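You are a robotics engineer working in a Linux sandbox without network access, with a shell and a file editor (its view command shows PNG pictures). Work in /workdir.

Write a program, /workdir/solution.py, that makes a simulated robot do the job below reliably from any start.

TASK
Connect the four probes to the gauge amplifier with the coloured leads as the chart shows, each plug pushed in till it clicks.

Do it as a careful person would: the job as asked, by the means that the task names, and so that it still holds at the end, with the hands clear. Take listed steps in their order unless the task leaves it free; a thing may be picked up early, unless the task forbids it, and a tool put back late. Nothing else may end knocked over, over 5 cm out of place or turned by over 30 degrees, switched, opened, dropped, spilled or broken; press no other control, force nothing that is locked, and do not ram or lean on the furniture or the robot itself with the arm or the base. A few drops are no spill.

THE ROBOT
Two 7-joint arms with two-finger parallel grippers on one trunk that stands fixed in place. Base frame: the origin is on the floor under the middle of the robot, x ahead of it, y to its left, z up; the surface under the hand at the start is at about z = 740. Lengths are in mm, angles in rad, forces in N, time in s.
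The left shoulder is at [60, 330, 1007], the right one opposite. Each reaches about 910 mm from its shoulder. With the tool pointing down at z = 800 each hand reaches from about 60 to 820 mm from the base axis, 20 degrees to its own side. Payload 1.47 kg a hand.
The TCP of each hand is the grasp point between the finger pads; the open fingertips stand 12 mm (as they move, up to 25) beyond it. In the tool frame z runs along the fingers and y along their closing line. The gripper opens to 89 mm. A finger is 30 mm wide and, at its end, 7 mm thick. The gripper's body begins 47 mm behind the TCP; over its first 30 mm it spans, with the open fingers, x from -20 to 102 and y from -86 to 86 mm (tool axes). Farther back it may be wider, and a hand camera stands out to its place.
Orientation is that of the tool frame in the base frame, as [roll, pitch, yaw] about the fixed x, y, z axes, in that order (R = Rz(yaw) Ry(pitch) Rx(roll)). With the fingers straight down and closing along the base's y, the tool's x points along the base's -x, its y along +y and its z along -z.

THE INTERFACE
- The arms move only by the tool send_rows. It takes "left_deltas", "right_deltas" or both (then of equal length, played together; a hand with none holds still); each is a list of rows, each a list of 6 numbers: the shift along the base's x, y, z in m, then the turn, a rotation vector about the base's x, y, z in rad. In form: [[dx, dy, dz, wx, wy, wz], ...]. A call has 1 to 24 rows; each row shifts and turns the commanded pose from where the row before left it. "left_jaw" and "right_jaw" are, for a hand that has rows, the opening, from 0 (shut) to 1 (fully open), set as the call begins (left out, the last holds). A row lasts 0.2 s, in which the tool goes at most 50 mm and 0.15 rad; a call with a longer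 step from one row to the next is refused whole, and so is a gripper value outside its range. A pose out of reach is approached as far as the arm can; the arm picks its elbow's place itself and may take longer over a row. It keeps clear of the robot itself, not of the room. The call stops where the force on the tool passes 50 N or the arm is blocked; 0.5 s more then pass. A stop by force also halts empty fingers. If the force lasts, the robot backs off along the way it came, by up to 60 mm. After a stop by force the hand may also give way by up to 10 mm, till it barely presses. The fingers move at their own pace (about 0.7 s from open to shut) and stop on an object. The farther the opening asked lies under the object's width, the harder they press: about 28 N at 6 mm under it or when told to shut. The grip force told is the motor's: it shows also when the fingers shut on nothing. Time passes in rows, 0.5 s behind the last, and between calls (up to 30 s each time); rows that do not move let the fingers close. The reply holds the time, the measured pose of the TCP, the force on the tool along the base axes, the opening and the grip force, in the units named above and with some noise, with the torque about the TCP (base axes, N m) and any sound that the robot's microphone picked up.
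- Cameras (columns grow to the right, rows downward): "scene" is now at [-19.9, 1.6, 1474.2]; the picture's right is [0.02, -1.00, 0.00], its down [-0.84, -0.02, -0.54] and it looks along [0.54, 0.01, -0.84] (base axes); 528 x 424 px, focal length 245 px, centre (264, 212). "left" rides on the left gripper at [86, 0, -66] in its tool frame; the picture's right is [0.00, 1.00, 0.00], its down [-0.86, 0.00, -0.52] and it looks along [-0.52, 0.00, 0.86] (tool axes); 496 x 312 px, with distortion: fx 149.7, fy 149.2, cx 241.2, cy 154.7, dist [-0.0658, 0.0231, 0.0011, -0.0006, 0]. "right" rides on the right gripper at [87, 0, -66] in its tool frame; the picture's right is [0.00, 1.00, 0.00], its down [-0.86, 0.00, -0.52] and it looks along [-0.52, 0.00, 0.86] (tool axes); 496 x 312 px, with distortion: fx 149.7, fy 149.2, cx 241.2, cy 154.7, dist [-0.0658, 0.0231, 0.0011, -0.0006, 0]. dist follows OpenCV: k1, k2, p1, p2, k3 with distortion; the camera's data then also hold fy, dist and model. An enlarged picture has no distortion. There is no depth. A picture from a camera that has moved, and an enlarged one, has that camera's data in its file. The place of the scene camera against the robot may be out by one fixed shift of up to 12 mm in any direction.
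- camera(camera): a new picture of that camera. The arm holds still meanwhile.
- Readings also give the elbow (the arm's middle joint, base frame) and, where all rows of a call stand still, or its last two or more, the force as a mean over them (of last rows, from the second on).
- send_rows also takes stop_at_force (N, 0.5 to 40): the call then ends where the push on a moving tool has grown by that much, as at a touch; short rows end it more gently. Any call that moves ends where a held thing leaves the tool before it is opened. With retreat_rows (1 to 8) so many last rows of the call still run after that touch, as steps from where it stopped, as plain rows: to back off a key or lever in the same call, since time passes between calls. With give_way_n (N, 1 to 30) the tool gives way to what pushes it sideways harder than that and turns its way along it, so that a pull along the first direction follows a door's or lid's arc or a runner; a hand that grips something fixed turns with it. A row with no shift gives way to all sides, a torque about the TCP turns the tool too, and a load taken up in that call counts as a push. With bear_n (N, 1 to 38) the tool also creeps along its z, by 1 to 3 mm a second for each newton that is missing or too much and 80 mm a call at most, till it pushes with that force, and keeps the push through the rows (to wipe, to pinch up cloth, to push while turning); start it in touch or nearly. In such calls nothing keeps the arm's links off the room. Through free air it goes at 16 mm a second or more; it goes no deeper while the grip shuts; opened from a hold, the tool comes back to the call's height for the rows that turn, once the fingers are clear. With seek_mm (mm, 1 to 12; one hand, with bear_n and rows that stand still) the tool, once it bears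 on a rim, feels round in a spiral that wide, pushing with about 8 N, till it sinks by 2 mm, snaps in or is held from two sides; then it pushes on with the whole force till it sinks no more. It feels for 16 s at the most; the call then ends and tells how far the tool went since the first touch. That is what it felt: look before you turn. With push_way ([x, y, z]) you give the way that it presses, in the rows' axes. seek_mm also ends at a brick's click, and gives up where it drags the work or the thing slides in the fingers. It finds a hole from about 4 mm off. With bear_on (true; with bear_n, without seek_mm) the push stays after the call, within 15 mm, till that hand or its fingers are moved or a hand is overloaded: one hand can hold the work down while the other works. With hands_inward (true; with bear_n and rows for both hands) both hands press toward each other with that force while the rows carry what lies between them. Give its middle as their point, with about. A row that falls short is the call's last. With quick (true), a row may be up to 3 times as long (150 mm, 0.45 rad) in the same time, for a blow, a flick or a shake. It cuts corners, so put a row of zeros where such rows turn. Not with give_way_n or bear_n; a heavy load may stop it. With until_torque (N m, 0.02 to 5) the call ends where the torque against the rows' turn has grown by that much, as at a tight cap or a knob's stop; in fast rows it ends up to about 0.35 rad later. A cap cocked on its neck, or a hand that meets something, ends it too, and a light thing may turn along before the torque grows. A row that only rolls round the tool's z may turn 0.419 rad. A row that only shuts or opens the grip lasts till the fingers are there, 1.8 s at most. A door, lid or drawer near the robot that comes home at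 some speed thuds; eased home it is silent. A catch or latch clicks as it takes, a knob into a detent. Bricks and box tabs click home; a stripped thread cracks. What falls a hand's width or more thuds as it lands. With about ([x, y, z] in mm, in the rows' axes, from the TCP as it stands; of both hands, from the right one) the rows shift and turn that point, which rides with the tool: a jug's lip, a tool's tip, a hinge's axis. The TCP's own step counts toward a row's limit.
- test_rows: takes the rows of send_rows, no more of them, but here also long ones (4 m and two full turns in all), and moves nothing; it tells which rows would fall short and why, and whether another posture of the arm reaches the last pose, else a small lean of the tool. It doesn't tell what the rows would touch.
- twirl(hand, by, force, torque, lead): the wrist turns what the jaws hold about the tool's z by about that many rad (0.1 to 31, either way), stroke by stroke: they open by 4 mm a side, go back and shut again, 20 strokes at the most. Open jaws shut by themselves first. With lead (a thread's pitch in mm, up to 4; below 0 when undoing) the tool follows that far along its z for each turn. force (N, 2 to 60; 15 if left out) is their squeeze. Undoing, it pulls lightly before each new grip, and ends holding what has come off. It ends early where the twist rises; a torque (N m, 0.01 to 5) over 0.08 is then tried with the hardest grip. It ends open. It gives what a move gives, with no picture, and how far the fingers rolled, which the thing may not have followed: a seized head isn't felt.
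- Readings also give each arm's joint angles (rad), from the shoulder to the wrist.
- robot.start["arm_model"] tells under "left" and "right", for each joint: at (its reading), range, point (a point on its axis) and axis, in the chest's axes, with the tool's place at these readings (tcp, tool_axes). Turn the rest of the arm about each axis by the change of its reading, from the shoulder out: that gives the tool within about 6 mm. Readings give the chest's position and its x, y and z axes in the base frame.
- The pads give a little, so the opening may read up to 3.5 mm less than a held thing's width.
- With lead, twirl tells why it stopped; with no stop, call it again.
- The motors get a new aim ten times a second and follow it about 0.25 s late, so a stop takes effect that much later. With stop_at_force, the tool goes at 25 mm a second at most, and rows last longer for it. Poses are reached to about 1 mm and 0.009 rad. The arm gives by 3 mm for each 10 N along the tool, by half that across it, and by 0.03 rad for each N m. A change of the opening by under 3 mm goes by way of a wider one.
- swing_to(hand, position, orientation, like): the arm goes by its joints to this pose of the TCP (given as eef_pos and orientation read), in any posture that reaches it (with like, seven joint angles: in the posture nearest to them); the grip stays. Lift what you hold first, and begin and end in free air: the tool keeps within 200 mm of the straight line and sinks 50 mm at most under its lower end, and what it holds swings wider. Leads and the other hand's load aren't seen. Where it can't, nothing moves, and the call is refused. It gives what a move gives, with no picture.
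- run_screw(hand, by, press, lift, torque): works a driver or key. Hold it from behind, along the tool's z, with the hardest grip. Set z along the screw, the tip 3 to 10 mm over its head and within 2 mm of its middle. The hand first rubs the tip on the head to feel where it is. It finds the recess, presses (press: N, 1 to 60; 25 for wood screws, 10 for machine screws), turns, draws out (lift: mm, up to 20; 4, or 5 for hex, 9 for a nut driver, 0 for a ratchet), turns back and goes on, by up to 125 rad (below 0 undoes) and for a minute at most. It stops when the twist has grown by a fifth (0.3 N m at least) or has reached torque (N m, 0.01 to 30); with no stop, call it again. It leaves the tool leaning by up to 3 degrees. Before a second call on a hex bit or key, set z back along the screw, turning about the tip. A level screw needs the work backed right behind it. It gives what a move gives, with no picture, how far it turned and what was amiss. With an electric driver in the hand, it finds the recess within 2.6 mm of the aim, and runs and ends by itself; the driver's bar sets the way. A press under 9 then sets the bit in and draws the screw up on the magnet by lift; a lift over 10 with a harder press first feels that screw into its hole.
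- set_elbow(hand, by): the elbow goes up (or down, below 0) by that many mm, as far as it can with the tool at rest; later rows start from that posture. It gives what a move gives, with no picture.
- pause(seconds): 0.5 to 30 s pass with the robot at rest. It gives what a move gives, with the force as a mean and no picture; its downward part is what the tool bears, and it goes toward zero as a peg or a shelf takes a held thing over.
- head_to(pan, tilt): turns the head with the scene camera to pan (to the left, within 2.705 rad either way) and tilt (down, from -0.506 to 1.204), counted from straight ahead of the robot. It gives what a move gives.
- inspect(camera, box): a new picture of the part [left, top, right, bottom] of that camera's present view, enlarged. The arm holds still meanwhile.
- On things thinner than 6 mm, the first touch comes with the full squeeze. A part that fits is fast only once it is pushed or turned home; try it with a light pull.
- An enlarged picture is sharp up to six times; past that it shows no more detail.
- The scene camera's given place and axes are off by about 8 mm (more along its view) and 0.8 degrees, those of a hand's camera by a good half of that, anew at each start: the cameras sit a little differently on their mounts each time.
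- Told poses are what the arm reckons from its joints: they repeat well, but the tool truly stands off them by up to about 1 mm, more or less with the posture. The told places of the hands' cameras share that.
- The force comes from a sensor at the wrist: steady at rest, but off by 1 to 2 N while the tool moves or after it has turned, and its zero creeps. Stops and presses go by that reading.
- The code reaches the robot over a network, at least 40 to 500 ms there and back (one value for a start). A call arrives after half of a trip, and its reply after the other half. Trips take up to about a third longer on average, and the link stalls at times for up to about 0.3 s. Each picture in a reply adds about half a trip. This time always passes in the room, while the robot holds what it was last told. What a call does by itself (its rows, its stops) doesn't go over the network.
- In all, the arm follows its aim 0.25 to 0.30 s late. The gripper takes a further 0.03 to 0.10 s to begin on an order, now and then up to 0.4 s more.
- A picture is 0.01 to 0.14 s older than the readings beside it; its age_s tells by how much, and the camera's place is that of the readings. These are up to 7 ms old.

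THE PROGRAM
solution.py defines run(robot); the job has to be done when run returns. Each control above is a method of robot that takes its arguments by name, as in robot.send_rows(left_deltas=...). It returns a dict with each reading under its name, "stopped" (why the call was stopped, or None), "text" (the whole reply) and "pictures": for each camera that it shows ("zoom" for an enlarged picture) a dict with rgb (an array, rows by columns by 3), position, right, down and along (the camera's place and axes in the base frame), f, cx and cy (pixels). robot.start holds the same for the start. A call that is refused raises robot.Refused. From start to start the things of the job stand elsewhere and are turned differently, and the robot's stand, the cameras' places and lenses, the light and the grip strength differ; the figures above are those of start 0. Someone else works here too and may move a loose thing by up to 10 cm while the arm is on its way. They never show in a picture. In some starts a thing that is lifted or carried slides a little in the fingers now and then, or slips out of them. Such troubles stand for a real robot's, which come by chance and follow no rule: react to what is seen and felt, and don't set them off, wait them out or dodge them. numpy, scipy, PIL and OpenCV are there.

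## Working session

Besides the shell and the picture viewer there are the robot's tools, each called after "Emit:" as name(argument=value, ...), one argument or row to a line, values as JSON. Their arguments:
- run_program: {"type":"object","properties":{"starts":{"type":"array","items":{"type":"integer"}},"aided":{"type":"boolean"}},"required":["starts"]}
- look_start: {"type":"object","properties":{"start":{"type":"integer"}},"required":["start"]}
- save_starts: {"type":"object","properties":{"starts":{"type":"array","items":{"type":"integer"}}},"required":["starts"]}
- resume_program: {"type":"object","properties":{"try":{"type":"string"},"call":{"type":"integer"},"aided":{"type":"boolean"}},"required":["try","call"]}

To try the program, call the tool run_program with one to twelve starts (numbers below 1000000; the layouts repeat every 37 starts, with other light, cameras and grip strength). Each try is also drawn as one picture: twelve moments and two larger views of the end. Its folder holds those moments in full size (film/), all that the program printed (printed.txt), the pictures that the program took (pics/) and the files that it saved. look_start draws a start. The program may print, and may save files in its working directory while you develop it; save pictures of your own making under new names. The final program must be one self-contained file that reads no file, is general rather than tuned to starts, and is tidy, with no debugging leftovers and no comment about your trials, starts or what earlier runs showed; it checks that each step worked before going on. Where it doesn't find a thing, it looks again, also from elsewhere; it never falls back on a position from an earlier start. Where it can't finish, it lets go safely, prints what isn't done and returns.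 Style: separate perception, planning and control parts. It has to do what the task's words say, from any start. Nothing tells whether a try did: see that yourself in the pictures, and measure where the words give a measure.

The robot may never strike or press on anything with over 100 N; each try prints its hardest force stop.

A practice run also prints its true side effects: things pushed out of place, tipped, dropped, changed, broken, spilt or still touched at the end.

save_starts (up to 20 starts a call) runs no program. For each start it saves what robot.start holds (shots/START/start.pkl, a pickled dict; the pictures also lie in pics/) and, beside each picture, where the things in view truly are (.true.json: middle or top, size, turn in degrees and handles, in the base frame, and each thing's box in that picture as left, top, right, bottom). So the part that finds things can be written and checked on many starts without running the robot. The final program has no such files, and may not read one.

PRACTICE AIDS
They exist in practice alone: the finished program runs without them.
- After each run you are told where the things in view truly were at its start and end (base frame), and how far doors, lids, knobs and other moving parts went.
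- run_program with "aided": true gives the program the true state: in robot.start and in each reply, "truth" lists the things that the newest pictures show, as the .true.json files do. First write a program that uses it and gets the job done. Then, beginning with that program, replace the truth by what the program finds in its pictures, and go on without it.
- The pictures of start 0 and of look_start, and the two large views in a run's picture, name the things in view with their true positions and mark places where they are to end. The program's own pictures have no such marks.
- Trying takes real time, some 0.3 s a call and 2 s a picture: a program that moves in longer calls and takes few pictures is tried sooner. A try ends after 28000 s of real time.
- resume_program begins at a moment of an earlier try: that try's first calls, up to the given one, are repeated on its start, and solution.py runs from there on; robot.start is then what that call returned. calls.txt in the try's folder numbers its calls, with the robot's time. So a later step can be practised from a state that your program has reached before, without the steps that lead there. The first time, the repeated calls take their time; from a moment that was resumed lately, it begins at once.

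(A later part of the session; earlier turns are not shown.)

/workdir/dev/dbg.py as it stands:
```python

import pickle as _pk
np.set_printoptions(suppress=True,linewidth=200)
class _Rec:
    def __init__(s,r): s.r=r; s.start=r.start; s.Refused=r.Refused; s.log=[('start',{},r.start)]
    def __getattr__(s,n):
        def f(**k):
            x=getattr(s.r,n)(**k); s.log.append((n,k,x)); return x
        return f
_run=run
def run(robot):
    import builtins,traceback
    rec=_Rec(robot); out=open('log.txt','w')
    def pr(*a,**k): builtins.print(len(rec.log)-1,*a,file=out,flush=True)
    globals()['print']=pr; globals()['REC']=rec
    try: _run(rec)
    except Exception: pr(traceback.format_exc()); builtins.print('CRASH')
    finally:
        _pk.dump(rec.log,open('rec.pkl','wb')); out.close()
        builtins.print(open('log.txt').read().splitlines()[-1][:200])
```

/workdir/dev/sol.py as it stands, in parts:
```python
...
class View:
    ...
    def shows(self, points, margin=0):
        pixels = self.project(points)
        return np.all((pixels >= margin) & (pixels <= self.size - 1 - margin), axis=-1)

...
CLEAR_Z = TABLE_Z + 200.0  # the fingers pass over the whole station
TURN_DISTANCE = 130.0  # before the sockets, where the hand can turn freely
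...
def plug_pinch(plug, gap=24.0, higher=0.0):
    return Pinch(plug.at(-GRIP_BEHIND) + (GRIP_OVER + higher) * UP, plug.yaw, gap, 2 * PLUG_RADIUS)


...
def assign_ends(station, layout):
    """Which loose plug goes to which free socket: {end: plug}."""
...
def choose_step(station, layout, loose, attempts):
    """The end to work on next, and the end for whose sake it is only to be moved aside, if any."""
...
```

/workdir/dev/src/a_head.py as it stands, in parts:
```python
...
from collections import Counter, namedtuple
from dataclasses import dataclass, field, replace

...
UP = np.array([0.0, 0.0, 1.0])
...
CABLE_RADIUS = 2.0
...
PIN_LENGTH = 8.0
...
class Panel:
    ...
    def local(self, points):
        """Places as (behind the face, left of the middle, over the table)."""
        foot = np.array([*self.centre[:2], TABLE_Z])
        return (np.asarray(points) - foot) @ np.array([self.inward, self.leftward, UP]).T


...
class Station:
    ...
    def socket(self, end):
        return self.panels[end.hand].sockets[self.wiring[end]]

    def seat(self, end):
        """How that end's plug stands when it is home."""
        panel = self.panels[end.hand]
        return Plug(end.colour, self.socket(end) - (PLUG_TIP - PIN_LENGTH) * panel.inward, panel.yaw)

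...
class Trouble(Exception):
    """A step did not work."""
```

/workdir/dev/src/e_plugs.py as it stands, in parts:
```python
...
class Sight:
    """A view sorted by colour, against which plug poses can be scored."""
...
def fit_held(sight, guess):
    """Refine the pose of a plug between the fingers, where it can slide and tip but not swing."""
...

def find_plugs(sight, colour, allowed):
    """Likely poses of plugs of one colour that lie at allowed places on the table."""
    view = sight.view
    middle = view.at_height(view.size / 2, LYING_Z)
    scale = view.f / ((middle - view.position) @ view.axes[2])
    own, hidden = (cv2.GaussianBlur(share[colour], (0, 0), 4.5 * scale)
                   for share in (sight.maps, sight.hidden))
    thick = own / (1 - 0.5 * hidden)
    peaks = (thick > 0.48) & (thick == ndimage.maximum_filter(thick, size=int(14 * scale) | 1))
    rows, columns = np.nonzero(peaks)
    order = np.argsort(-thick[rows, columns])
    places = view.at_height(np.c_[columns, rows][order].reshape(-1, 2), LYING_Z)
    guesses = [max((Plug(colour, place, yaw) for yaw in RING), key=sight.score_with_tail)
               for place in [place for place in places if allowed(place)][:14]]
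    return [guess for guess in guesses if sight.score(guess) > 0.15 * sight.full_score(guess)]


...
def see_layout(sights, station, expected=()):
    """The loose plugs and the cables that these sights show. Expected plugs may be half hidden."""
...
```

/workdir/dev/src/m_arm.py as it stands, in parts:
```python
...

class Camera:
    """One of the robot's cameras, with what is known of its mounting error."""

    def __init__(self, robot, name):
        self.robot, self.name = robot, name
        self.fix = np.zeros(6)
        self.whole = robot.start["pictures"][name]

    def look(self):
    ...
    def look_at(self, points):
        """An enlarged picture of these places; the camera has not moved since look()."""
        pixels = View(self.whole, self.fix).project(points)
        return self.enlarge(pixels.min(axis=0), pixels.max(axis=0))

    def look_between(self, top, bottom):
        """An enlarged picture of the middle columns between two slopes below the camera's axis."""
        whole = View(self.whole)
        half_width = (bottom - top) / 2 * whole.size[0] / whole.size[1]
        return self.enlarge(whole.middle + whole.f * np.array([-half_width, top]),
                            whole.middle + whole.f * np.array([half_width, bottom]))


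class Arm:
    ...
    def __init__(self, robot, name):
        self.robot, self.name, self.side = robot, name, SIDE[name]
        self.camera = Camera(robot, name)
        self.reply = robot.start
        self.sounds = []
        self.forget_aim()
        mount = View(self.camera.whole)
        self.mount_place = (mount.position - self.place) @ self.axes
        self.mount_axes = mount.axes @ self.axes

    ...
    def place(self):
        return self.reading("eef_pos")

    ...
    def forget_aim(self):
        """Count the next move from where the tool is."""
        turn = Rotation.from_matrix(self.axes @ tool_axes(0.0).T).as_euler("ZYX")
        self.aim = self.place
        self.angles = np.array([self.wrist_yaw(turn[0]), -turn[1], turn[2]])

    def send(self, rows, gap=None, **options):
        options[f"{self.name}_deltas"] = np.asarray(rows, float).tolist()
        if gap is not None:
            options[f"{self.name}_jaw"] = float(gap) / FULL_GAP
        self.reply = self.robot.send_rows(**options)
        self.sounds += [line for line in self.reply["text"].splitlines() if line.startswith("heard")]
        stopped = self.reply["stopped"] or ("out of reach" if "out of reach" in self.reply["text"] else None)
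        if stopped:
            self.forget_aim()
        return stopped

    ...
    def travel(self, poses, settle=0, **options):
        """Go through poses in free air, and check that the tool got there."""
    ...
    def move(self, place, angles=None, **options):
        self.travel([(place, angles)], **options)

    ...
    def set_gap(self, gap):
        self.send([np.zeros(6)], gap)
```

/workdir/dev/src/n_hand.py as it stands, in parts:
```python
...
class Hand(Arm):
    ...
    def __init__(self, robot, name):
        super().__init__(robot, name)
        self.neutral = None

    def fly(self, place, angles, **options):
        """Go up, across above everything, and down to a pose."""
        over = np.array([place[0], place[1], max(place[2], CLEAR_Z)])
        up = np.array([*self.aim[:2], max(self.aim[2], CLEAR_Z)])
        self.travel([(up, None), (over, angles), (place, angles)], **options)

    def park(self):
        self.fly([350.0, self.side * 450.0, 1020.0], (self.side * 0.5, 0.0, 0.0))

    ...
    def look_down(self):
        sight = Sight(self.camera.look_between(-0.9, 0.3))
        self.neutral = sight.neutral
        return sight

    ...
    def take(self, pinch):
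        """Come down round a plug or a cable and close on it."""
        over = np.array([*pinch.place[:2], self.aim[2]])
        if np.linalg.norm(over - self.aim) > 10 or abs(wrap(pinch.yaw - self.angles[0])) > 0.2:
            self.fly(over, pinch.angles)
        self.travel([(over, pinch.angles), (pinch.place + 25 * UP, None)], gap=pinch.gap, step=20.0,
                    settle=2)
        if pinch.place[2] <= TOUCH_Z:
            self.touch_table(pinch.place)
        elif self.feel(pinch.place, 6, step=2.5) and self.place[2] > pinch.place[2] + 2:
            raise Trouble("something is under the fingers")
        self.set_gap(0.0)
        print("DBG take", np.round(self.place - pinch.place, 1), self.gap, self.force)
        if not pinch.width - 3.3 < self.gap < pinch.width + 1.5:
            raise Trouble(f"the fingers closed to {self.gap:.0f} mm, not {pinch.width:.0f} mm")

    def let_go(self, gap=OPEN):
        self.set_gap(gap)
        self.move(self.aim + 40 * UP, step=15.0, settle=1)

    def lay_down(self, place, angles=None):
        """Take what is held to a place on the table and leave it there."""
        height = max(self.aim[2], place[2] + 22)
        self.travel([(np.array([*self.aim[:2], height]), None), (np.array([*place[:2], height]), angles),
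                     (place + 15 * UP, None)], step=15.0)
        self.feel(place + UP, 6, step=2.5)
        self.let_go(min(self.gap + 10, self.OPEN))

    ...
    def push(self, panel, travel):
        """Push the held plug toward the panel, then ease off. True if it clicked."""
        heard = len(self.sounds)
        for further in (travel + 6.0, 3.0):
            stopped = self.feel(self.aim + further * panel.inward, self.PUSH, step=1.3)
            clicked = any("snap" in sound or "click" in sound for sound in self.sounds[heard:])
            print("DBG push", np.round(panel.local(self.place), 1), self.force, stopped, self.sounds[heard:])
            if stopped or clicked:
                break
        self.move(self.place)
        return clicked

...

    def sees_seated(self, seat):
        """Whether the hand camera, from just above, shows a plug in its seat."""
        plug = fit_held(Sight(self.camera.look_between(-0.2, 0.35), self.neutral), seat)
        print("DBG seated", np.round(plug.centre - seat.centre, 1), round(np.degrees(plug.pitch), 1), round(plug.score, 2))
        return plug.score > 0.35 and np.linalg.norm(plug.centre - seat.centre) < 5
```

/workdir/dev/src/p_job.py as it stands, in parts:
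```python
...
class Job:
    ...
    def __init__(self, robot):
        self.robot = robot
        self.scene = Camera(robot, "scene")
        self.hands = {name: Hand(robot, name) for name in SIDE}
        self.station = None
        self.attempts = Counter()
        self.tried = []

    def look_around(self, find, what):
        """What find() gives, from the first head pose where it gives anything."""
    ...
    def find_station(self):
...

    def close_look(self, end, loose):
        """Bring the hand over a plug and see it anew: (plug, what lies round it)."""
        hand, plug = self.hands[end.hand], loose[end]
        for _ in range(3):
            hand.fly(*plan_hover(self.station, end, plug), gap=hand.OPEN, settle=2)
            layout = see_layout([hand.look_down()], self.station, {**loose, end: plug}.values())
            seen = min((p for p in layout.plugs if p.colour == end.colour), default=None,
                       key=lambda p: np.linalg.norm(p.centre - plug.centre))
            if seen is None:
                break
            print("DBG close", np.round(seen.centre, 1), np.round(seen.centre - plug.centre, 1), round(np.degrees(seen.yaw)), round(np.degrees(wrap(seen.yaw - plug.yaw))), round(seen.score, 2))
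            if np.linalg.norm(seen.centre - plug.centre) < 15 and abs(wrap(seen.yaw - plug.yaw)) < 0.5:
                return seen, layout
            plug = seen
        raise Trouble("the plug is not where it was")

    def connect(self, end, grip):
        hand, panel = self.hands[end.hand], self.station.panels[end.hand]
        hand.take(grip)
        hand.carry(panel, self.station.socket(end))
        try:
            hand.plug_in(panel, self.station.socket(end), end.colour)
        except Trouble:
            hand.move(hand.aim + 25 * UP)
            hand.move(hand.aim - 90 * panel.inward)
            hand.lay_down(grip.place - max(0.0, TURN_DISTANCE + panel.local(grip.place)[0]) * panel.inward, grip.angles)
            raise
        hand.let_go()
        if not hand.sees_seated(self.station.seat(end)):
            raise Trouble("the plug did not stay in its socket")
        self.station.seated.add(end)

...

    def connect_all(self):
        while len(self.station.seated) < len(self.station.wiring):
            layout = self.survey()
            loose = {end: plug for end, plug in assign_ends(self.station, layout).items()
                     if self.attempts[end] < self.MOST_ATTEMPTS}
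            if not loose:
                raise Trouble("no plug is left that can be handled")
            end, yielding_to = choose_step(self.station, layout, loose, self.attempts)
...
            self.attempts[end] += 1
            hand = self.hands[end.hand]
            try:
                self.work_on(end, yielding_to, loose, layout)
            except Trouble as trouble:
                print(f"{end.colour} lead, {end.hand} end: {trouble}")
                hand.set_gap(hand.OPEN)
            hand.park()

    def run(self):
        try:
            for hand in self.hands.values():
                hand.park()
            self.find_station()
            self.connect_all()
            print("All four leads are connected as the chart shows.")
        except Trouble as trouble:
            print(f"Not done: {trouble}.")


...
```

View /workdir/pics/z.png

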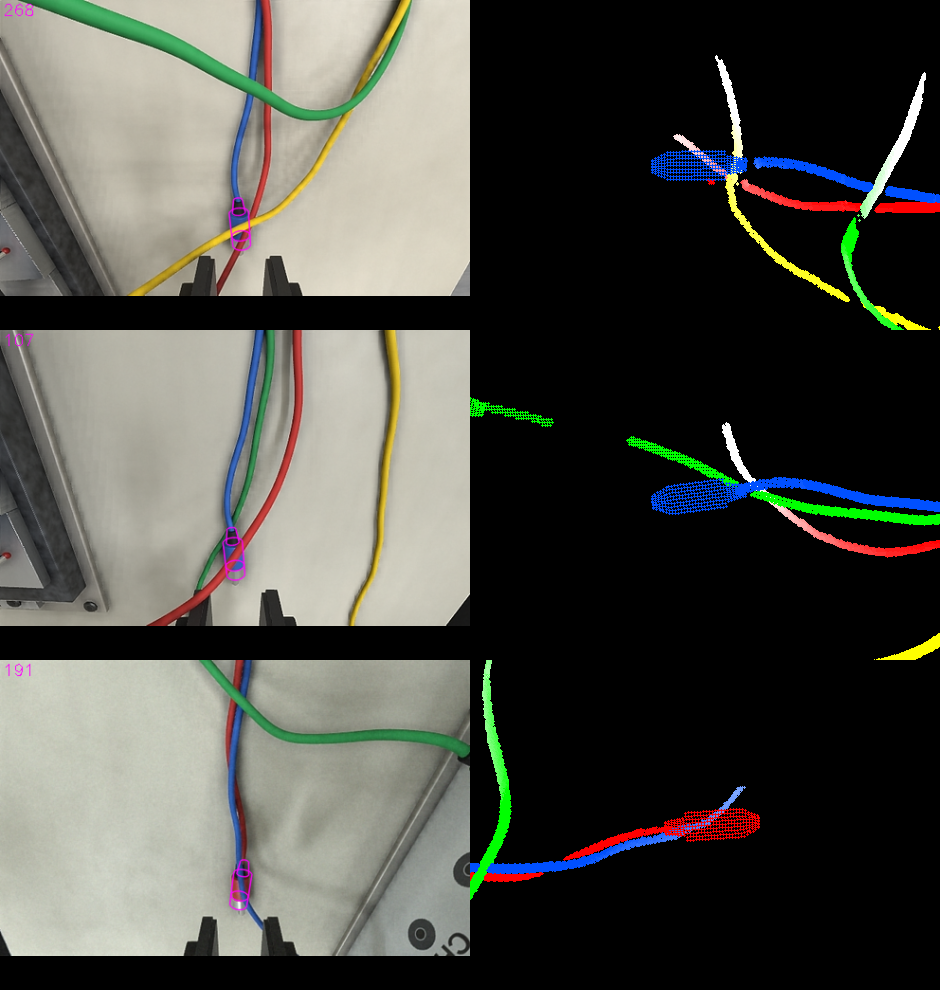

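```bash
cd /workdir && python3 - <<'E'
p='dev/src/m_arm.py'; s=open(p).read()
s=s.replace('''class Camera:''','''class Listener:
    """The robot's controls, with a record of all sounds that their replies tell of."""

    def __init__(self, robot):
        self.robot, self.start = robot, robot.start
        self.sounds = []

    def __getattr__(self, control):
        def call(**arguments):
            reply = getattr(self.robot, control)(**arguments)
            self.sounds += [line for line in reply["text"].splitlines() if line.startswith("heard")]
            return reply
        return call

    def heard(self, sound):
        """How often that sound has been heard so far."""
        return sum(sound in line for line in self.sounds)


class Camera:''')
s=s.replace('''        self.sounds = []
        self.forget_aim()''','''        self.forget_aim()''').replace('''        self.sounds += [line for line in self.reply["text"].splitlines() if line.startswith("heard")]
''','')
open(p,'w').write(s)

p='dev/src/n_hand.py'; s=open(p).read()
s=s.replace('''        self.neutral = None
''','''        self.neutral = None
        self.room = self.OPEN  # how far the fingers may open where they are
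''')
s=s.replace('''        over = np.array([*pinch.place[:2], self.aim[2]])
''','''        self.room = pinch.gap
        over = np.array([*pinch.place[:2], self.aim[2]])
''')
s=s.replace('''    def let_go(self, gap=OPEN):
        self.set_gap(gap)
''','''    def let_go(self, gap=None):
        self.set_gap(gap or self.room)
''').replace("self.let_go(min(self.gap + 10, self.OPEN))","self.let_go()")
s=s.replace("heard = len(self.sounds)",'clicks = self.robot.heard("snap")').replace('''any("snap" in sound or "click" in sound for sound in self.sounds[heard:])''','''self.robot.heard("snap") > clicks''').replace("stopped, self.sounds[heard:])","stopped, clicked)")
s=s.replace('''    def sees_seated(''','''    def put_back(self, panel, grip):
        """Take a plug that did not go in back to the table, about where it was gripped."""
        too_near = max(0.0, TURN_DISTANCE + panel.local(grip.place)[0])
        self.travel([(self.aim + 25 * UP, None), (self.aim + 25 * UP - 90 * panel.inward, None)], step=20.0)
        self.lay_down(grip.place - too_near * panel.inward, grip.angles)

    def press_home(self, panel, seat):
        """Grip a plug that sits in its socket and push it all the way in."""
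        grip = plug_pinch(seat)
        self.fly(grip.place + 40 * UP, grip.angles, gap=grip.gap)
        self.take(grip)
        self.push(panel, PIN_LENGTH / 2)
        self.let_go()

    def sees_seated(''')
open(p,'w').write(s)

p='dev/src/p_job.py'; s=open(p).read()
s=s.replace('''        self.robot = robot
''','''        self.robot = robot = Listener(robot)
''').replace('''        self.tried = []
''','''        self.tried = []
        self.pops = 0
''')
a=s.index('            hand.move(hand.aim + 25 * UP)'); b=s.index('        if not hand.sees_seated')
s=s[:a]+'''            if hand.gap > CABLE_RADIUS:
                hand.put_back(panel, grip)
            raise
        hand.let_go(hand.OPEN)
'''+s[b:]
s=s.replace('''    def close_look(''','''    def search(self):
        """The same from the hand cameras, for plugs that the scene camera does not show."""
        sights = []
        for hand in self.hands.values():
            for aside, yaw in ((90, 0.0), (330, 0.6)):
                x, y, _ = self.station.centre + [-130, hand.side * aside, 0]
                hand.fly([x, y, CLEAR_Z], (hand.side * yaw, 0.0, 0.0), settle=2)
                sights.append(hand.look_down())
            hand.park()
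        return see_layout(sights, self.station)

    def find_loose(self):
        """The layout, and the loose plugs that are still worth a try."""
        for look in (self.survey, self.search, self.survey):
            layout = look()
            loose = {end: plug for end, plug in assign_ends(self.station, layout).items()
                     if self.attempts[end] < self.MOST_ATTEMPTS}
            if loose:
                return layout, loose
        raise Trouble("no loose plug is in sight that can be handled")

    def seen_seated(self):
        """The ends whose plug the scene camera shows at its socket."""
        seen = set()
        for hand, panel in self.station.panels.items():
            reach = 150 * panel.leftward + 60 * panel.inward
            sight = Sight(self.scene.look_at(panel.centre - 70 * panel.inward + [reach, -reach]))
            seen |= {end for end in self.station.wiring
                     if end.hand == hand and is_seated(sight, self.station.seat(end))}
        return seen

    def close_look(''')
a=s.index('    def connect_all(')
s=s[:a]+'''    def attempt(self, end, step, *arguments):
        """Try a step with that end's hand. Whatever comes of it, the hand ends parked and empty."""
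        hand = self.hands[end.hand]
        self.attempts[end] += 1
        try:
            step(*arguments)
        except Trouble as trouble:
            print(f"The {end.colour} lead, {end.hand} end: {trouble}.")
            hand.let_go()
        hand.park()

    def check_seats(self):
        """See which plugs are in; after the sound of one coming loose, press them home again."""
        station = self.station
        station.seated = self.seen_seated()
        if self.robot.heard("pop") > self.pops:
            self.pops = self.robot.heard("pop")
            for end in sorted(station.seated):
                self.attempt(end, self.hands[end.hand].press_home, station.panels[end.hand],
                             station.seat(end))
            station.seated = self.seen_seated()

    def missing(self):
        return [end for end in self.station.wiring if end not in self.station.seated]

    def connect_all(self):
        for hand in self.hands.values():
            hand.park()
        self.find_station()
        while self.missing():
            layout, loose = self.find_loose()
            end, yielding_to = choose_step(self.station, layout, loose, self.attempts)
            print("DBG ---", end.colour, end.hand, yielding_to and "for " + yielding_to.colour, len(loose), len(layout.plugs), round(max(h.reply["t"] for h in self.hands.values())))
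            if sum(self.attempts.values()) > 24: raise Trouble("DBG cap")
            self.attempt(end, self.work_on, end, yielding_to, loose, layout)
            if not self.missing() or self.robot.heard("pop") > self.pops:
                self.check_seats()

    def give_up(self, reason, errors):
        """Let go, take the hands away, and tell what is left to do."""
        for hand in self.hands.values():
            for step in (hand.let_go, hand.park):
                with suppress(*errors):
                    step()
        left = "all leads" if self.station is None else ", ".join(
            f"the {end.colour} lead at the {self.station.panels[end.hand].shape.name}"
            for end in self.missing())
        print(f"Not done: {reason}. Still to be plugged in: {left or 'nothing'}.")


def run(robot):
    job, errors = Job(robot), (Trouble, robot.Refused)
    try:
        job.connect_all()
        print("All four leads are connected as the chart shows.")
    except errors as reason:
        job.give_up(reason, errors)
'''
open(p,'w').write(s)

p='dev/src/n_hand.py'; s=open(p).read()
a=s.index('        plug = fit_held(Sight(self.camera.look_between(-0.2')
s=s[:a]+'''        return is_seated(Sight(self.camera.look_between(-0.2, 0.35), self.neutral), seat)


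'''
open(p,'w').write(s)
p='dev/src/e_plugs.py'; s=open(p).read()
s=s.replace('''def find_plugs(''','''def is_seated(sight, seat):
    """Whether a sight shows a plug as it stands when it is home."""
    plug = fit_held(sight, seat)
    print("DBG seated", np.round(plug.centre - seat.centre, 1), round(np.degrees(plug.pitch), 1), round(plug.score, 2))
    return plug.score > 0.35 and np.linalg.norm(plug.centre - seat.centre) < 5


def find_plugs(''')
open(p,'w').write(s)
p='dev/src/a_head.py'; s=open(p).read()
s=s.replace("from dataclasses","from contextlib import suppress\nfrom dataclasses")
open(p,'w').write(s)
E
dev/build.sh dev/dbg.py; cat > dev/sm.py <<'E'
"""summary of logs: sm.py 015"""
import glob,sys,re
for d in sorted(glob.glob(f'/workdir/runs/{sys.argv[1]}*/log.txt'),key=lambda d:int(re.search(r'start(\d+)',d)[1])):
    out=[]
    for l in open(d):
        w=l.split()
        if len(w)<2: continue
        if w[1]!='DBG': out.append('!['+' '.join(w[:1]+(w[6:] if 'end:' in w else w[1:]))[:70]+']')
        elif w[2]=='---': out.append('|'+w[3][0]+w[4][0].upper()+('<'+w[6][0] if w[5]=='for' else ''))
        elif w[2]=='shift': out.append('c' if ' 4.0 ' in l else 's')
        elif w[2]=='rake': out.append('r')
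        elif w[2]=='push': out.append('+' if w[-1]=='True' else '-' if w[-2]=='True' else '.')
    s=int(re.search(r'start(\d+)',d)[1]); print(s,f'({s%37})',''.join(out).replace('All four leads are connected as the chart shows.','OK'))
E
```

```text
(no output)
```

Emit:
run_program(
  starts=[38,40,41,45,47,48,53,54,61,66,72,73],
)

```text
start 38: the program ran to its end; ended at 331 s after 196 calls; force stops 0; side effects: none; picture: runs/015_start38/film.png
truly, at the start (base frame, mm): red lead middle [481.0, -24.0, 742.0]; red plug middle [475.0, 262.0, 747.0], turned -179.0 degrees; red plug middle [491.0, -309.0, 747.0], turned 2.0 degrees; yellow lead middle [363.0, 18.0, 742.0]; yellow plug middle [346.0, 304.0, 747.0], turned 7.0 degrees; yellow plug middle [380.0, -267.0, 747.0], turned 7.0 degrees; blue lead middle [551.0, -106.0, 744.0]; blue plug middle [585.0, 165.0, 747.0], turned 163.0 degrees; blue plug middle [559.0, -383.0, 747.0], turned 4.0 degrees; green lead middle [544.0, 64.0, 743.0]; green plug middle [539.0, 340.0, 747.0], turned 0.0 degrees; green plug middle [575.0, -205.0, 747.0], turned -149.0 degrees; wiring chart middle [867.0, -17.0, 908.0], turned -90.0 degrees
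truly, at the end (base frame, mm): red lead middle [489.0, 31.0, 774.0]; red plug middle [591.0, 218.0, 846.0], turned -94.0 degrees; red plug middle [590.0, -160.0, 792.0], turned 88.0 degrees; yellow lead middle [456.0, 51.0, 778.0]; yellow plug middle [591.0, 166.0, 846.0], turned -87.0 degrees; yellow plug middle [591.0, -68.0, 792.0], turned 106.0 degrees; blue lead middle [492.0, -68.0, 774.0]; blue plug middle [591.0, 114.0, 846.0], turned -78.0 degrees; blue plug middle [591.0, -252.0, 792.0], turned -87.0 degrees; green lead middle [461.0, -8.0, 777.0]; green plug middle [591.0, 62.0, 846.0], turned 65.0 degrees; green plug middle [590.0, -114.0, 792.0], turned -86.0 degrees
196 All four leads are connected as the chart shows.

start 40: the program ran to its end; ended at 375 s after 203 calls; force stops 0; side effects: none; picture: runs/015_start40/film.png
truly, at the start (base frame, mm): red lead middle [479.0, 43.0, 743.0]; red plug middle [528.0, 325.0, 747.0], turned 161.0 degrees; red plug middle [440.0, -238.0, 747.0], turned 176.0 degrees; yellow lead middle [346.0, 71.0, 742.0]; yellow plug middle [379.0, 355.0, 747.0], turned -3.0 degrees; yellow plug middle [313.0, -213.0, 747.0], turned -3.0 degrees; blue lead middle [464.0, -32.0, 743.0]; blue plug middle [427.0, 240.0, 747.0], turned 8.0 degrees; blue plug middle [461.0, -307.0, 747.0], turned 1.0 degrees; green lead middle [436.0, 92.0, 742.0]; green plug middle [489.0, 365.0, 747.0], turned 164.0 degrees; green plug middle [390.0, -181.0, 747.0], turned -6.0 degrees
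truly, at the end (base frame, mm): red lead middle [440.0, 36.0, 771.0]; red plug middle [540.0, 218.0, 845.0], turned 70.0 degrees; red plug middle [541.0, -160.0, 792.0], turned -89.0 degrees; yellow lead middle [408.0, 64.0, 777.0]; yellow plug middle [541.0, 166.0, 846.0], turned 82.0 degrees; yellow plug middle [541.0, -68.0, 792.0], turned -90.0 degrees; blue lead middle [441.0, -62.0, 773.0]; blue plug middle [541.0, 114.0, 845.0], turned -78.0 degrees; blue plug middle [541.0, -252.0, 792.0], turned 92.0 degrees; green lead middle [431.0, -10.0, 772.0]; green plug middle [541.0, 62.0, 846.0], turned 83.0 degrees; green plug middle [541.0, -114.0, 792.0], turned 90.0 degrees; data tag middle [410.0, 810.0, 757.0], turned -90.0 degrees
203 All four leads are connected as the chart shows.

start 41: the program ran to its end; ended at 393 s after 207 calls; force stops 0; side effects: none; picture: runs/015_start41/film.png
truly, at the start (base frame, mm): red lead middle [473.0, -108.0, 742.0]; red plug middle [466.0, 178.0, 747.0], turned -179.0 degrees; red plug middle [484.0, -393.0, 747.0], turned 3.0 degrees; yellow lead middle [323.0, -108.0, 742.0]; yellow plug middle [304.0, 177.0, 747.0], turned 8.0 degrees; yellow plug middle [346.0, -392.0, 747.0], turned 13.0 degrees; blue lead middle [414.0, 25.0, 743.0]; blue plug middle [393.0, 293.0, 747.0], turned -177.0 degrees; blue plug middle [404.0, -243.0, 747.0], turned 0.0 degrees; green lead middle [406.0, 9.0, 743.0]; green plug middle [439.0, 282.0, 747.0], turned 178.0 degrees; green plug middle [459.0, -248.0, 747.0], turned 37.0 degrees; wiring chart middle [762.0, -52.0, 908.0], turned -91.0 degrees
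truly, at the end (base frame, mm): red lead middle [390.0, 26.0, 774.0]; red plug middle [491.0, 218.0, 846.0], turned -86.0 degrees; red plug middle [491.0, -160.0, 792.0], turned 80.0 degrees; yellow lead middle [356.0, 51.0, 778.0]; yellow plug middle [491.0, 166.0, 846.0], turned -84.0 degrees; yellow plug middle [491.0, -68.0, 792.0], turned -76.0 degrees; blue lead middle [388.0, -61.0, 780.0]; blue plug middle [491.0, 114.0, 846.0], turned 112.0 degrees; blue plug middle [491.0, -252.0, 793.0], turned -82.0 degrees; green lead middle [366.0, -9.0, 774.0]; green plug middle [491.0, 62.0, 846.0], turned -92.0 degrees; green plug middle [490.0, -114.0, 793.0], turned -90.0 degrees; rest post middle [435.0, 810.0, 778.0], turned -90.0 degrees; data tag middle [360.0, 810.0, 757.0], turned -90.0 degrees
207 All four leads are connected as the chart shows.

start 45: the program ran to its end; ended at 626 s after 306 calls; force stops 0; side effects: none; picture: runs/015_start45/film.png
truly, at the start (base frame, mm): red lead middle [474.0, -162.0, 742.0]; red plug middle [467.0, 124.0, 747.0], turned 178.0 degrees; red plug middle [486.0, -447.0, 747.0], turned 3.0 degrees; yellow lead middle [257.0, -156.0, 742.0]; yellow plug middle [294.0, 128.0, 747.0], turned -4.0 degrees; yellow plug middle [221.0, -439.0, 747.0], turned -3.0 degrees; blue lead middle [444.0, 36.0, 742.0]; blue plug middle [456.0, 313.0, 747.0], turned 176.0 degrees; blue plug middle [435.0, -242.0, 747.0], turned -1.0 degrees; green lead middle [400.0, -61.0, 743.0]; green plug middle [479.0, 202.0, 747.0], turned -28.0 degrees; green plug middle [349.0, -331.0, 747.0], turned -1.0 degrees; wiring chart middle [759.0, -60.0, 908.0], turned -90.0 degrees
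truly, at the end (base frame, mm): red lead middle [385.0, -16.0, 773.0]; red plug middle [491.0, 168.0, 846.0], turned -39.0 degrees; red plug middle [491.0, -210.0, 792.0], turned -91.0 degrees; yellow lead middle [369.0, 11.0, 776.0]; yellow plug middle [491.0, 116.0, 846.0], turned -84.0 degrees; yellow plug middle [491.0, -118.0, 792.0], turned 94.0 degrees; blue lead middle [392.0, -103.0, 774.0]; blue plug middle [491.0, 64.0, 846.0], turned -80.0 degrees; blue plug middle [491.0, -302.0, 793.0], turned -90.0 degrees; green lead middle [378.0, -29.0, 778.0]; green plug middle [491.0, 12.0, 846.0], turned -96.0 degrees; green plug middle [490.0, -164.0, 792.0], turned 143.0 degrees; rest post middle [435.0, 760.0, 778.0], turned -90.0 degrees; data tag middle [360.0, 760.0, 757.0], turned -90.0 degrees; clamp sleeve middle [510.0, 760.0, 801.0], turned -90.0 degrees
306 All four leads are connected as the chart shows.

start 47: the program ran to its end; ended at 362 s after 176 calls; force stops 0; side effects: none; picture: runs/015_start47/film.png
truly, at the start (base frame, mm): red lead middle [577.0, 56.0, 742.0]; red plug middle [605.0, 341.0, 747.0], turned 176.0 degrees; red plug middle [565.0, -229.0, 747.0], turned -3.0 degrees; yellow lead middle [356.0, 27.0, 742.0]; yellow plug middle [371.0, 312.0, 747.0], turned 1.0 degrees; yellow plug middle [342.0, -259.0, 747.0], turned 1.0 degrees; blue lead middle [510.0, -162.0, 743.0]; blue plug middle [541.0, 115.0, 747.0], turned 174.0 degrees; blue plug middle [481.0, -437.0, 747.0], turned -5.0 degrees; green lead middle [505.0, -58.0, 742.0]; green plug middle [504.0, 221.0, 747.0], turned 175.0 degrees; green plug middle [509.0, -335.0, 747.0], turned 0.0 degrees
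truly, at the end (base frame, mm): red lead middle [491.0, -10.0, 771.0]; red plug middle [591.0, 168.0, 846.0], turned 88.0 degrees; red plug middle [591.0, -210.0, 793.0], turned -89.0 degrees; yellow lead middle [457.0, 14.0, 778.0]; yellow plug middle [591.0, 116.0, 846.0], turned -82.0 degrees; yellow plug middle [591.0, -118.0, 792.0], turned -89.0 degrees; blue lead middle [487.0, -115.0, 780.0]; blue plug middle [591.0, 64.0, 846.0], turned -72.0 degrees; blue plug middle [590.0, -302.0, 793.0], turned -84.0 degrees; green lead middle [463.0, -55.0, 775.0]; green plug middle [591.0, 12.0, 846.0], turned -91.0 degrees; green plug middle [590.0, -164.0, 793.0], turned -87.0 degrees; data tag middle [460.0, 760.0, 757.0], turned -90.0 degrees; rest post middle [535.0, 760.0, 778.0], turned -90.0 degrees
176 All four leads are connected as the chart shows.

start 48: the program ran to its end; ended at 307 s after 178 calls; force stops 0; side effects: none; picture: runs/015_start48/film.png
truly, at the start (base frame, mm): red lead middle [402.0, 101.0, 743.0]; red plug middle [412.0, 386.0, 747.0], turned 174.0 degrees; red plug middle [394.0, -183.0, 747.0], turned -1.0 degrees; yellow lead middle [248.0, -28.0, 742.0]; yellow plug middle [259.0, 258.0, 747.0], turned 1.0 degrees; yellow plug middle [237.0, -313.0, 747.0], turned 2.0 degrees; blue lead middle [442.0, -82.0, 743.0]; blue plug middle [435.0, 196.0, 747.0], turned -179.0 degrees; blue plug middle [454.0, -359.0, 747.0], turned 3.0 degrees; green lead middle [379.0, 46.0, 742.0]; green plug middle [419.0, 319.0, 747.0], turned 180.0 degrees; green plug middle [340.0, -228.0, 747.0], turned -7.0 degrees; wiring chart middle [759.0, -32.0, 908.0], turned -90.0 degrees
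truly, at the end (base frame, mm): red lead middle [385.0, 34.0, 771.0]; red plug middle [490.0, 218.0, 845.0], turned -77.0 degrees; red plug middle [491.0, -160.0, 791.0], turned -91.0 degrees; yellow lead middle [357.0, 55.0, 776.0]; yellow plug middle [491.0, 166.0, 846.0], turned -60.0 degrees; yellow plug middle [491.0, -68.0, 792.0], turned 102.0 degrees; blue lead middle [393.0, -65.0, 774.0]; blue plug middle [491.0, 114.0, 846.0], turned 86.0 degrees; blue plug middle [490.0, -252.0, 792.0], turned -84.0 degrees; green lead middle [377.0, 12.0, 778.0]; green plug middle [491.0, 62.0, 846.0], turned -90.0 degrees; green plug middle [490.0, -114.0, 792.0], turned 82.0 degrees; rest post middle [435.0, 810.0, 778.0], turned -90.0 degrees; data tag middle [360.0, 810.0, 757.0], turned -90.0 degrees
178 All four leads are connected as the chart shows.

start 53: the program ran to its end; ended at 374 s after 212 calls; force stops 0; side effects: none; picture: runs/015_start53/film.png
truly, at the start (base frame, mm): red lead middle [432.0, -133.0, 742.0]; red plug middle [460.0, 151.0, 747.0], turned -9.0 degrees; red plug middle [413.0, -418.0, 747.0], turned -1.0 degrees; yellow lead middle [257.0, -14.0, 742.0]; yellow plug middle [237.0, 271.0, 747.0], turned 8.0 degrees; yellow plug middle [278.0, -299.0, 747.0], turned 8.0 degrees; blue lead middle [464.0, -92.0, 744.0]; blue plug middle [445.0, 183.0, 749.0], turned -3.0 degrees; blue plug middle [453.0, -368.0, 747.0], turned 178.0 degrees; green lead middle [325.0, -125.0, 742.0]; green plug middle [332.0, 154.0, 747.0], turned 163.0 degrees; green plug middle [319.0, -402.0, 747.0], turned 2.0 degrees; wiring chart middle [763.0, -21.0, 908.0], turned -90.0 degrees
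truly, at the end (base frame, mm): red lead middle [393.0, -21.0, 773.0]; red plug middle [491.0, 168.0, 846.0], turned -91.0 degrees; red plug middle [491.0, -210.0, 793.0], turned -70.0 degrees; yellow lead middle [357.0, 4.0, 778.0]; yellow plug middle [491.0, 116.0, 846.0], turned -85.0 degrees; yellow plug middle [491.0, -118.0, 792.0], turned 74.0 degrees; blue lead middle [390.0, -115.0, 779.0]; blue plug middle [491.0, 64.0, 846.0], turned -91.0 degrees; blue plug middle [491.0, -302.0, 792.0], turned 89.0 degrees; green lead middle [362.0, -66.0, 775.0]; green plug middle [490.0, 12.0, 846.0], turned 92.0 degrees; green plug middle [491.0, -164.0, 792.0], turned -82.0 degrees; rest post middle [435.0, 760.0, 778.0], turned -90.0 degrees; data tag middle [360.0, 760.0, 757.0], turned -90.0 degrees
212 All four leads are connected as the chart shows.

start 54: the program ran to its end; ended at 395 s after 239 calls; force stops 0; side effects: none; picture: runs/015_start54/film.png
truly, at the start (base frame, mm): red lead middle [409.0, 18.0, 742.0]; red plug middle [467.0, 296.0, 747.0], turned 164.0 degrees; red plug middle [387.0, -265.0, 747.0], turned -2.0 degrees; yellow lead middle [275.0, -234.0, 742.0]; yellow plug middle [236.0, 49.0, 747.0], turned 12.0 degrees; yellow plug middle [315.0, -517.0, 747.0], turned 12.0 degrees; blue lead middle [433.0, -106.0, 743.0]; blue plug middle [458.0, 168.0, 747.0], turned 170.0 degrees; blue plug middle [412.0, -382.0, 747.0], turned -6.0 degrees; green lead middle [357.0, -153.0, 742.0]; green plug middle [343.0, 125.0, 747.0], turned 161.0 degrees; green plug middle [372.0, -430.0, 747.0], turned 7.0 degrees; wiring chart middle [763.0, -90.0, 908.0], turned -90.0 degrees
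truly, at the end (base frame, mm): red lead middle [386.0, -68.0, 776.0]; red plug middle [491.0, 118.0, 846.0], turned 84.0 degrees; red plug middle [491.0, -260.0, 793.0], turned -88.0 degrees; yellow lead middle [356.0, -48.0, 778.0]; yellow plug middle [491.0, 66.0, 846.0], turned -117.0 degrees; yellow plug middle [491.0, -168.0, 792.0], turned 70.0 degrees; blue lead middle [389.0, -162.0, 780.0]; blue plug middle [491.0, 14.0, 846.0], turned -92.0 degrees; blue plug middle [491.0, -352.0, 792.0], turned 89.0 degrees; green lead middle [363.0, -113.0, 776.0]; green plug middle [491.0, -38.0, 846.0], turned -91.0 degrees; green plug middle [491.0, -214.0, 792.0], turned 92.0 degrees; rest post middle [435.0, 710.0, 778.0], turned -90.0 degrees; data tag middle [360.0, 710.0, 757.0], turned -90.0 degrees; clamp sleeve middle [510.0, 710.0, 801.0], turned -90.0 degrees; rest post middle [435.0, 780.0, 778.0], turned -90.0 degrees
239 All four leads are connected as the chart shows.

start 61: the program ran to its end; ended at 431 s after 250 calls; force stops 0; side effects: none; picture: runs/015_start61/film.png
truly, at the start (base frame, mm): red lead middle [372.0, -94.0, 742.0]; red plug middle [380.0, 192.0, 747.0], turned 178.0 degrees; red plug middle [368.0, -380.0, 747.0], turned 0.0 degrees; yellow lead middle [242.0, -47.0, 742.0]; yellow plug middle [261.0, 238.0, 747.0], turned 0.0 degrees; yellow plug middle [224.0, -333.0, 747.0], turned 0.0 degrees; blue lead middle [423.0, 111.0, 743.0]; blue plug middle [435.0, 388.0, 747.0], turned 177.0 degrees; blue plug middle [416.0, -167.0, 747.0], turned -1.0 degrees; green lead middle [349.0, 37.0, 742.0]; green plug middle [382.0, 313.0, 747.0], turned 163.0 degrees; green plug middle [318.0, -239.0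, 747.0], turned -4.0 degrees; wiring chart middle [769.0, -20.0, 908.0], turned -91.0 degrees
truly, at the end (base frame, mm): red lead middle [390.0, 34.0, 773.0]; red plug middle [491.0, 218.0, 846.0], turned -71.0 degrees; red plug middle [490.0, -160.0, 793.0], turned -81.0 degrees; yellow lead middle [357.0, 63.0, 777.0]; yellow plug middle [491.0, 166.0, 846.0], turned -86.0 degrees; yellow plug middle [491.0, -68.0, 791.0], turned -101.0 degrees; blue lead middle [393.0, -54.0, 773.0]; blue plug middle [491.0, 114.0, 845.0], turned 79.0 degrees; blue plug middle [491.0, -252.0, 793.0], turned -91.0 degrees; green lead middle [362.0, -6.0, 776.0]; green plug middle [491.0, 62.0, 846.0], turned -59.0 degrees; green plug middle [491.0, -114.0, 792.0], turned -89.0 degrees; rest post middle [435.0, 810.0, 778.0], turned -90.0 degrees; data tag middle [360.0, 810.0, 757.0], turned -90.0 degrees
250 All four leads are connected as the chart shows.

start 66: the program ran to its end; ended at 451 s after 238 calls; force stops 0; side effects: none; picture: runs/015_start66/film.png
truly, at the start (base frame, mm): red lead middle [438.0, 15.0, 744.0]; red plug middle [403.0, 297.0, 747.0], turned -170.0 degrees; red plug middle [468.0, -262.0, 747.0], turned 15.0 degrees; yellow lead middle [285.0, -48.0, 742.0]; yellow plug middle [297.0, 237.0, 747.0], turned 1.0 degrees; yellow plug middle [272.0, -334.0, 747.0], turned 1.0 degrees; blue lead middle [429.0, -127.0, 743.0]; blue plug middle [467.0, 139.0, 747.0], turned 171.0 degrees; blue plug middle [404.0, -399.0, 747.0], turned -3.0 degrees; green lead middle [364.0, -45.0, 743.0]; green plug middle [424.0, 225.0, 747.0], turned 177.0 degrees; green plug middle [312.0, -316.0, 747.0], turned -9.0 degrees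; wiring chart middle [762.0, -58.0, 908.0], turned -88.0 degrees
truly, at the end (base frame, mm): red lead middle [390.0, -8.0, 772.0]; red plug middle [491.0, 168.0, 846.0], turned 81.0 degrees; red plug middle [490.0, -210.0, 793.0], turned -90.0 degrees; yellow lead middle [357.0, 13.0, 778.0]; yellow plug middle [491.0, 116.0, 846.0], turned 70.0 degrees; yellow plug middle [491.0, -118.0, 792.0], turned -90.0 degrees; blue lead middle [390.0, -106.0, 776.0]; blue plug middle [491.0, 64.0, 846.0], turned -87.0 degrees; blue plug middle [491.0, -302.0, 793.0], turned -92.0 degrees; green lead middle [362.0, -52.0, 777.0]; green plug middle [490.0, 12.0, 846.0], turned -110.0 degrees; green plug middle [491.0, -164.0, 792.0], turned -90.0 degrees; rest post middle [435.0, 760.0, 778.0], turned -90.0 degrees; data tag middle [360.0, 760.0, 757.0], turned -90.0 degrees; clamp sleeve middle [510.0, 760.0, 801.0], turned -90.0 degrees
238 All four leads are connected as the chart shows.

start 72: the program ran to its end; ended at 423 s after 227 calls; force stops 1, the hardest at 50 N; side effects: none; picture: runs/015_start72/film.png
truly, at the start (base frame, mm): red lead middle [393.0, -158.0, 742.0]; red plug middle [394.0, 128.0, 747.0], turned 179.0 degrees; red plug middle [395.0, -443.0, 747.0], turned 1.0 degrees; yellow lead middle [265.0, -140.0, 742.0]; yellow plug middle [269.0, 146.0, 747.0], turned 3.0 degrees; yellow plug middle [261.0, -425.0, 747.0], turned 3.0 degrees; blue lead middle [456.0, -91.0, 743.0]; blue plug middle [453.0, 187.0, 747.0], turned -180.0 degrees; blue plug middle [463.0, -368.0, 747.0], turned 2.0 degrees; green lead middle [324.0, 13.0, 742.0]; green plug middle [332.0, 291.0, 747.0], turned 163.0 degrees; green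 plug middle [317.0, -264.0, 747.0], turned 2.0 degrees; wiring chart middle [769.0, -61.0, 908.0], turned -89.0 degrees
truly, at the end (base frame, mm): red lead middle [393.0, -25.0, 774.0]; red plug middle [491.0, 168.0, 846.0], turned -89.0 degrees; red plug middle [491.0, -210.0, 792.0], turned 86.0 degrees; yellow lead middle [363.0, -27.0, 781.0]; yellow plug middle [491.0, 116.0, 846.0], turned -89.0 degrees; yellow plug middle [491.0, -118.0, 792.0], turned 106.0 degrees; blue lead middle [395.0, -107.0, 775.0]; blue plug middle [491.0, 64.0, 846.0], turned -89.0 degrees; blue plug middle [490.0, -302.0, 792.0], turned 81.0 degrees; green lead middle [359.0, -67.0, 777.0]; green plug middle [490.0, 12.0, 846.0], turned -94.0 degrees; green plug middle [491.0, -164.0, 792.0], turned 56.0 degrees; rest post middle [435.0, 760.0, 778.0], turned -90.0 degrees; data tag middle [360.0, 760.0, 757.0], turned -90.0 degrees; clamp sleeve middle [510.0, 760.0, 801.0], turned -90.0 degrees
227 All four leads are connected as the chart shows.

start 73: the program ran to its end; ended at 486 s after 260 calls; force stops 0; side effects: none; picture: runs/015_start73/film.png
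truly, at the start (base frame, mm): red lead middle [470.0, -149.0, 743.0]; red plug middle [471.0, 134.0, 747.0], turned 178.0 degrees; red plug middle [475.0, -432.0, 747.0], turned 1.0 degrees; yellow lead middle [313.0, -92.0, 743.0]; yellow plug middle [251.0, 185.0, 747.0], turned -171.0 degrees; yellow plug middle [373.0, -369.0, 747.0], turned 10.0 degrees; blue lead middle [444.0, 9.0, 743.0]; blue plug middle [467.0, 285.0, 747.0], turned 175.0 degrees; blue plug middle [434.0, -268.0, 747.0], turned -3.0 degrees; green lead middle [313.0, -30.0, 742.0]; green plug middle [362.0, 241.0, 747.0], turned 24.0 degrees; green plug middle [242.0, -289.0, 747.0], turned 6.0 degrees; wiring chart middle [759.0, -60.0, 908.0], turned -90.0 degrees
truly, at the end (base frame, mm): red lead middle [401.0, -44.0, 778.0]; red plug middle [490.0, 168.0, 846.0], turned -88.0 degrees; red plug middle [491.0, -210.0, 792.0], turned 93.0 degrees; yellow lead middle [357.0, 7.0, 777.0]; yellow plug middle [491.0, 116.0, 846.0], turned -86.0 degrees; yellow plug middle [491.0, -118.0, 791.0], turned 106.0 degrees; blue lead middle [408.0, -83.0, 779.0]; blue plug middle [491.0, 64.0, 846.0], turned -88.0 degrees; blue plug middle [491.0, -301.0, 792.0], turned 92.0 degrees; green lead middle [361.0, -57.0, 777.0]; green plug middle [491.0, 12.0, 846.0], turned 87.0 degrees; green plug middle [490.0, -164.0, 793.0], turned -83.0 degrees; rest post middle [435.0, 760.0, 778.0], turned -90.0 degrees; data tag middle [360.0, 760.0, 757.0], turned -90.0 degrees; clamp sleeve middle [510.0, 760.0, 801.0], turned -90.0 degrees
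260 Not done: no loose plug is in sight that can be handled. Still to be plugged in: the red lead at the amplifier.
```

```bash
cd /workdir; cp solution.py dev/v015.py; python3 dev/sm.py 015; tail -32 runs/015_start73/log.txt | cut -c1-120
```

```text
38 (1) |gRr|bLr|bL+|gL+|gRs|rR+|bR+|rL+|gR+|yR+|yL+![196 OK]
40 (3) |gL+|rRs|rLs|bR+|bL+|rL+|gRs|gR+|rR+|yL+|yR+![203 OK]
41 (4) |rLr|gRr|gL+|rR+|gRs|gR+|rL--+|bL+|bR+|yR+|yL+![207 OK]
45 (8) |rLr![37 something is under the fingers.]|rRs|gLr![59 something is under the fingers.]|rLr![68 something is under the fingers.]|gLr|yR+|rL<gs|rRr|gLs|gR![141 something is under the fingers.]|gR![150 something is under the fingers.]|gR+|yLs![175 something is under the fingers.]|yLc|bL+|yL+|rL+|gL.+|bR<rs|rR+|bR+![306 OK]
47 (10) |rRr|rL+|gL+|gR+|bL+|rR+|bR+|yL+|yR+![176 OK]
48 (11) |bL+|gLs|rL+|rR+|gR+|bR+|gL+|yR+|yL+![178 OK]
53 (16) |bLr|rLr|bRs|rR+|bR+|bLs|gL+|rL+|gR.+|bL+|yR.+|yL+![212 OK]
54 (17) |bLc|bL.+|rRs|rLc|rRs|rL+|rR.+|bRc|bR+|gR+|gL.+|yR+|yL+![239 OK]
61 (24) |gL+|rL+|bL+|gRs![87 something is under the fingers.]|gRs![97 something is under the fingers.]|gRc![108 something is under the fingers.]|yR![117 something is under the fingers.]|yR![126 something is under the fingers.]|yR![135 something is under the fingers.]|yL+|rRc|rRs|bR+|rR+|gR+|yR+![250 OK]
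66 (29) |rRr|bLr|gLs|bLs|bL+|gLs|rL+|gL+|yL+|bR<rs|bR.+|rR+|gR+|yR+![238 OK]
72 (35) |bLr|bRs![47 the right arm stopped short.]|bRs|bR+|gR.+|rR+|bLs|bLc|rL+|gL+|yR+|yL+|bL+![227 OK]
73 (36) |rLr![37 something is under the fingers.]|rLr|bRs|yR+|bR+|rR+|gL+|gR+|rL<bs|bL+|yL+|rL...........+![260 Not done: no loose plug is in sight that can be handled. Still to ]
188 DBG seated [-0.  -0.6  0.2] 0.8 0.89
191 DBG --- red left None 1 1 363
193 DBG close [346.8 131.3 747. ] [-5.6  0.9  0. ] 117 -15 0.51
197 DBG take [ 0.2 -0.1 -0.1] 13.5 [0.  0.1 0. ]
200 DBG held [ 4.6 -0.3  0.6] -16.3 0.64 13.5
202 DBG push [-28.6  78.1 120. ] [-7.2 -1.3  0.7] False False
203 DBG push [-27.3  78.1 120.3] [-11.9  -0.9   2.9] False False
206 DBG held [ 1.9 -0.7  1.9] -18.4 0.57 13.5
208 DBG push [-28.2  78.  118.9] [-9.4  0.7  1.7] False False
209 DBG push [-25.7  78.  119. ] [-8.9  0.   1.9] False False
212 DBG held [ 2.  -0.4  3.1] -13.7 0.54 13.5
214 DBG push [-27.1  78.2 121.6] [-12.2   0.3   2.6] False False
215 DBG push [-24.9  78.2 121.3] [-13.6   1.1   3.5] False False
218 DBG held [ 2.5 -0.4  1.7] -16.1 0.64 13.5
220 DBG push [-30.8  77.7 118.2] [-16.3   1.9   7.6] False False
221 DBG push [-30.5  77.7 118.3] [-23.7   3.1  10.9] False False
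224 DBG held [ 3.1 -0.3  1.4] -16.4 0.64 13.5
226 DBG push [-28.6  78.7 119.6] [-6.9 -2.5 -1. ] False False
227 DBG push [-27.4  78.5 119.7] [-10.4  -2.5   0.6] False False
230 DBG held [ 0.4 -0.6  2.3] -15.1 0.7 13.5
232 DBG push [-26.4  77.8 119.2] [-12.    3.8   2.5] False False
233 DBG push [-23.   77.8 119.1] [-9.   3.2  0.7] False True
237 DBG seated [ 1.1 -0.5 -1. ] 0.8 0.85
239 DBG seated [ 0.1 -0.7 -0.4] 3.1 0.83
239 DBG seated [-0.  -0.3  0.3] -1.0 0.85
239 DBG seated [-0.1  0.7 -0.1] -0.1 0.77
239 DBG seated [0.2 0.4 0.2] 1.6 0.83
240 DBG seated [ 4.  -1.7 -2.9] 14.0 0.83
240 DBG seated [-1.6 -0.6  0.2] 7.7 0.86
240 DBG seated [-0.4 -0.3  1.1] -0.3 0.78
240 DBG seated [2.7 0.2 0.1] 22.9 0.79
260 Not done: no loose plug is in sight that can be handled. Still to be plugged in: the red lead at the amplifier.
```

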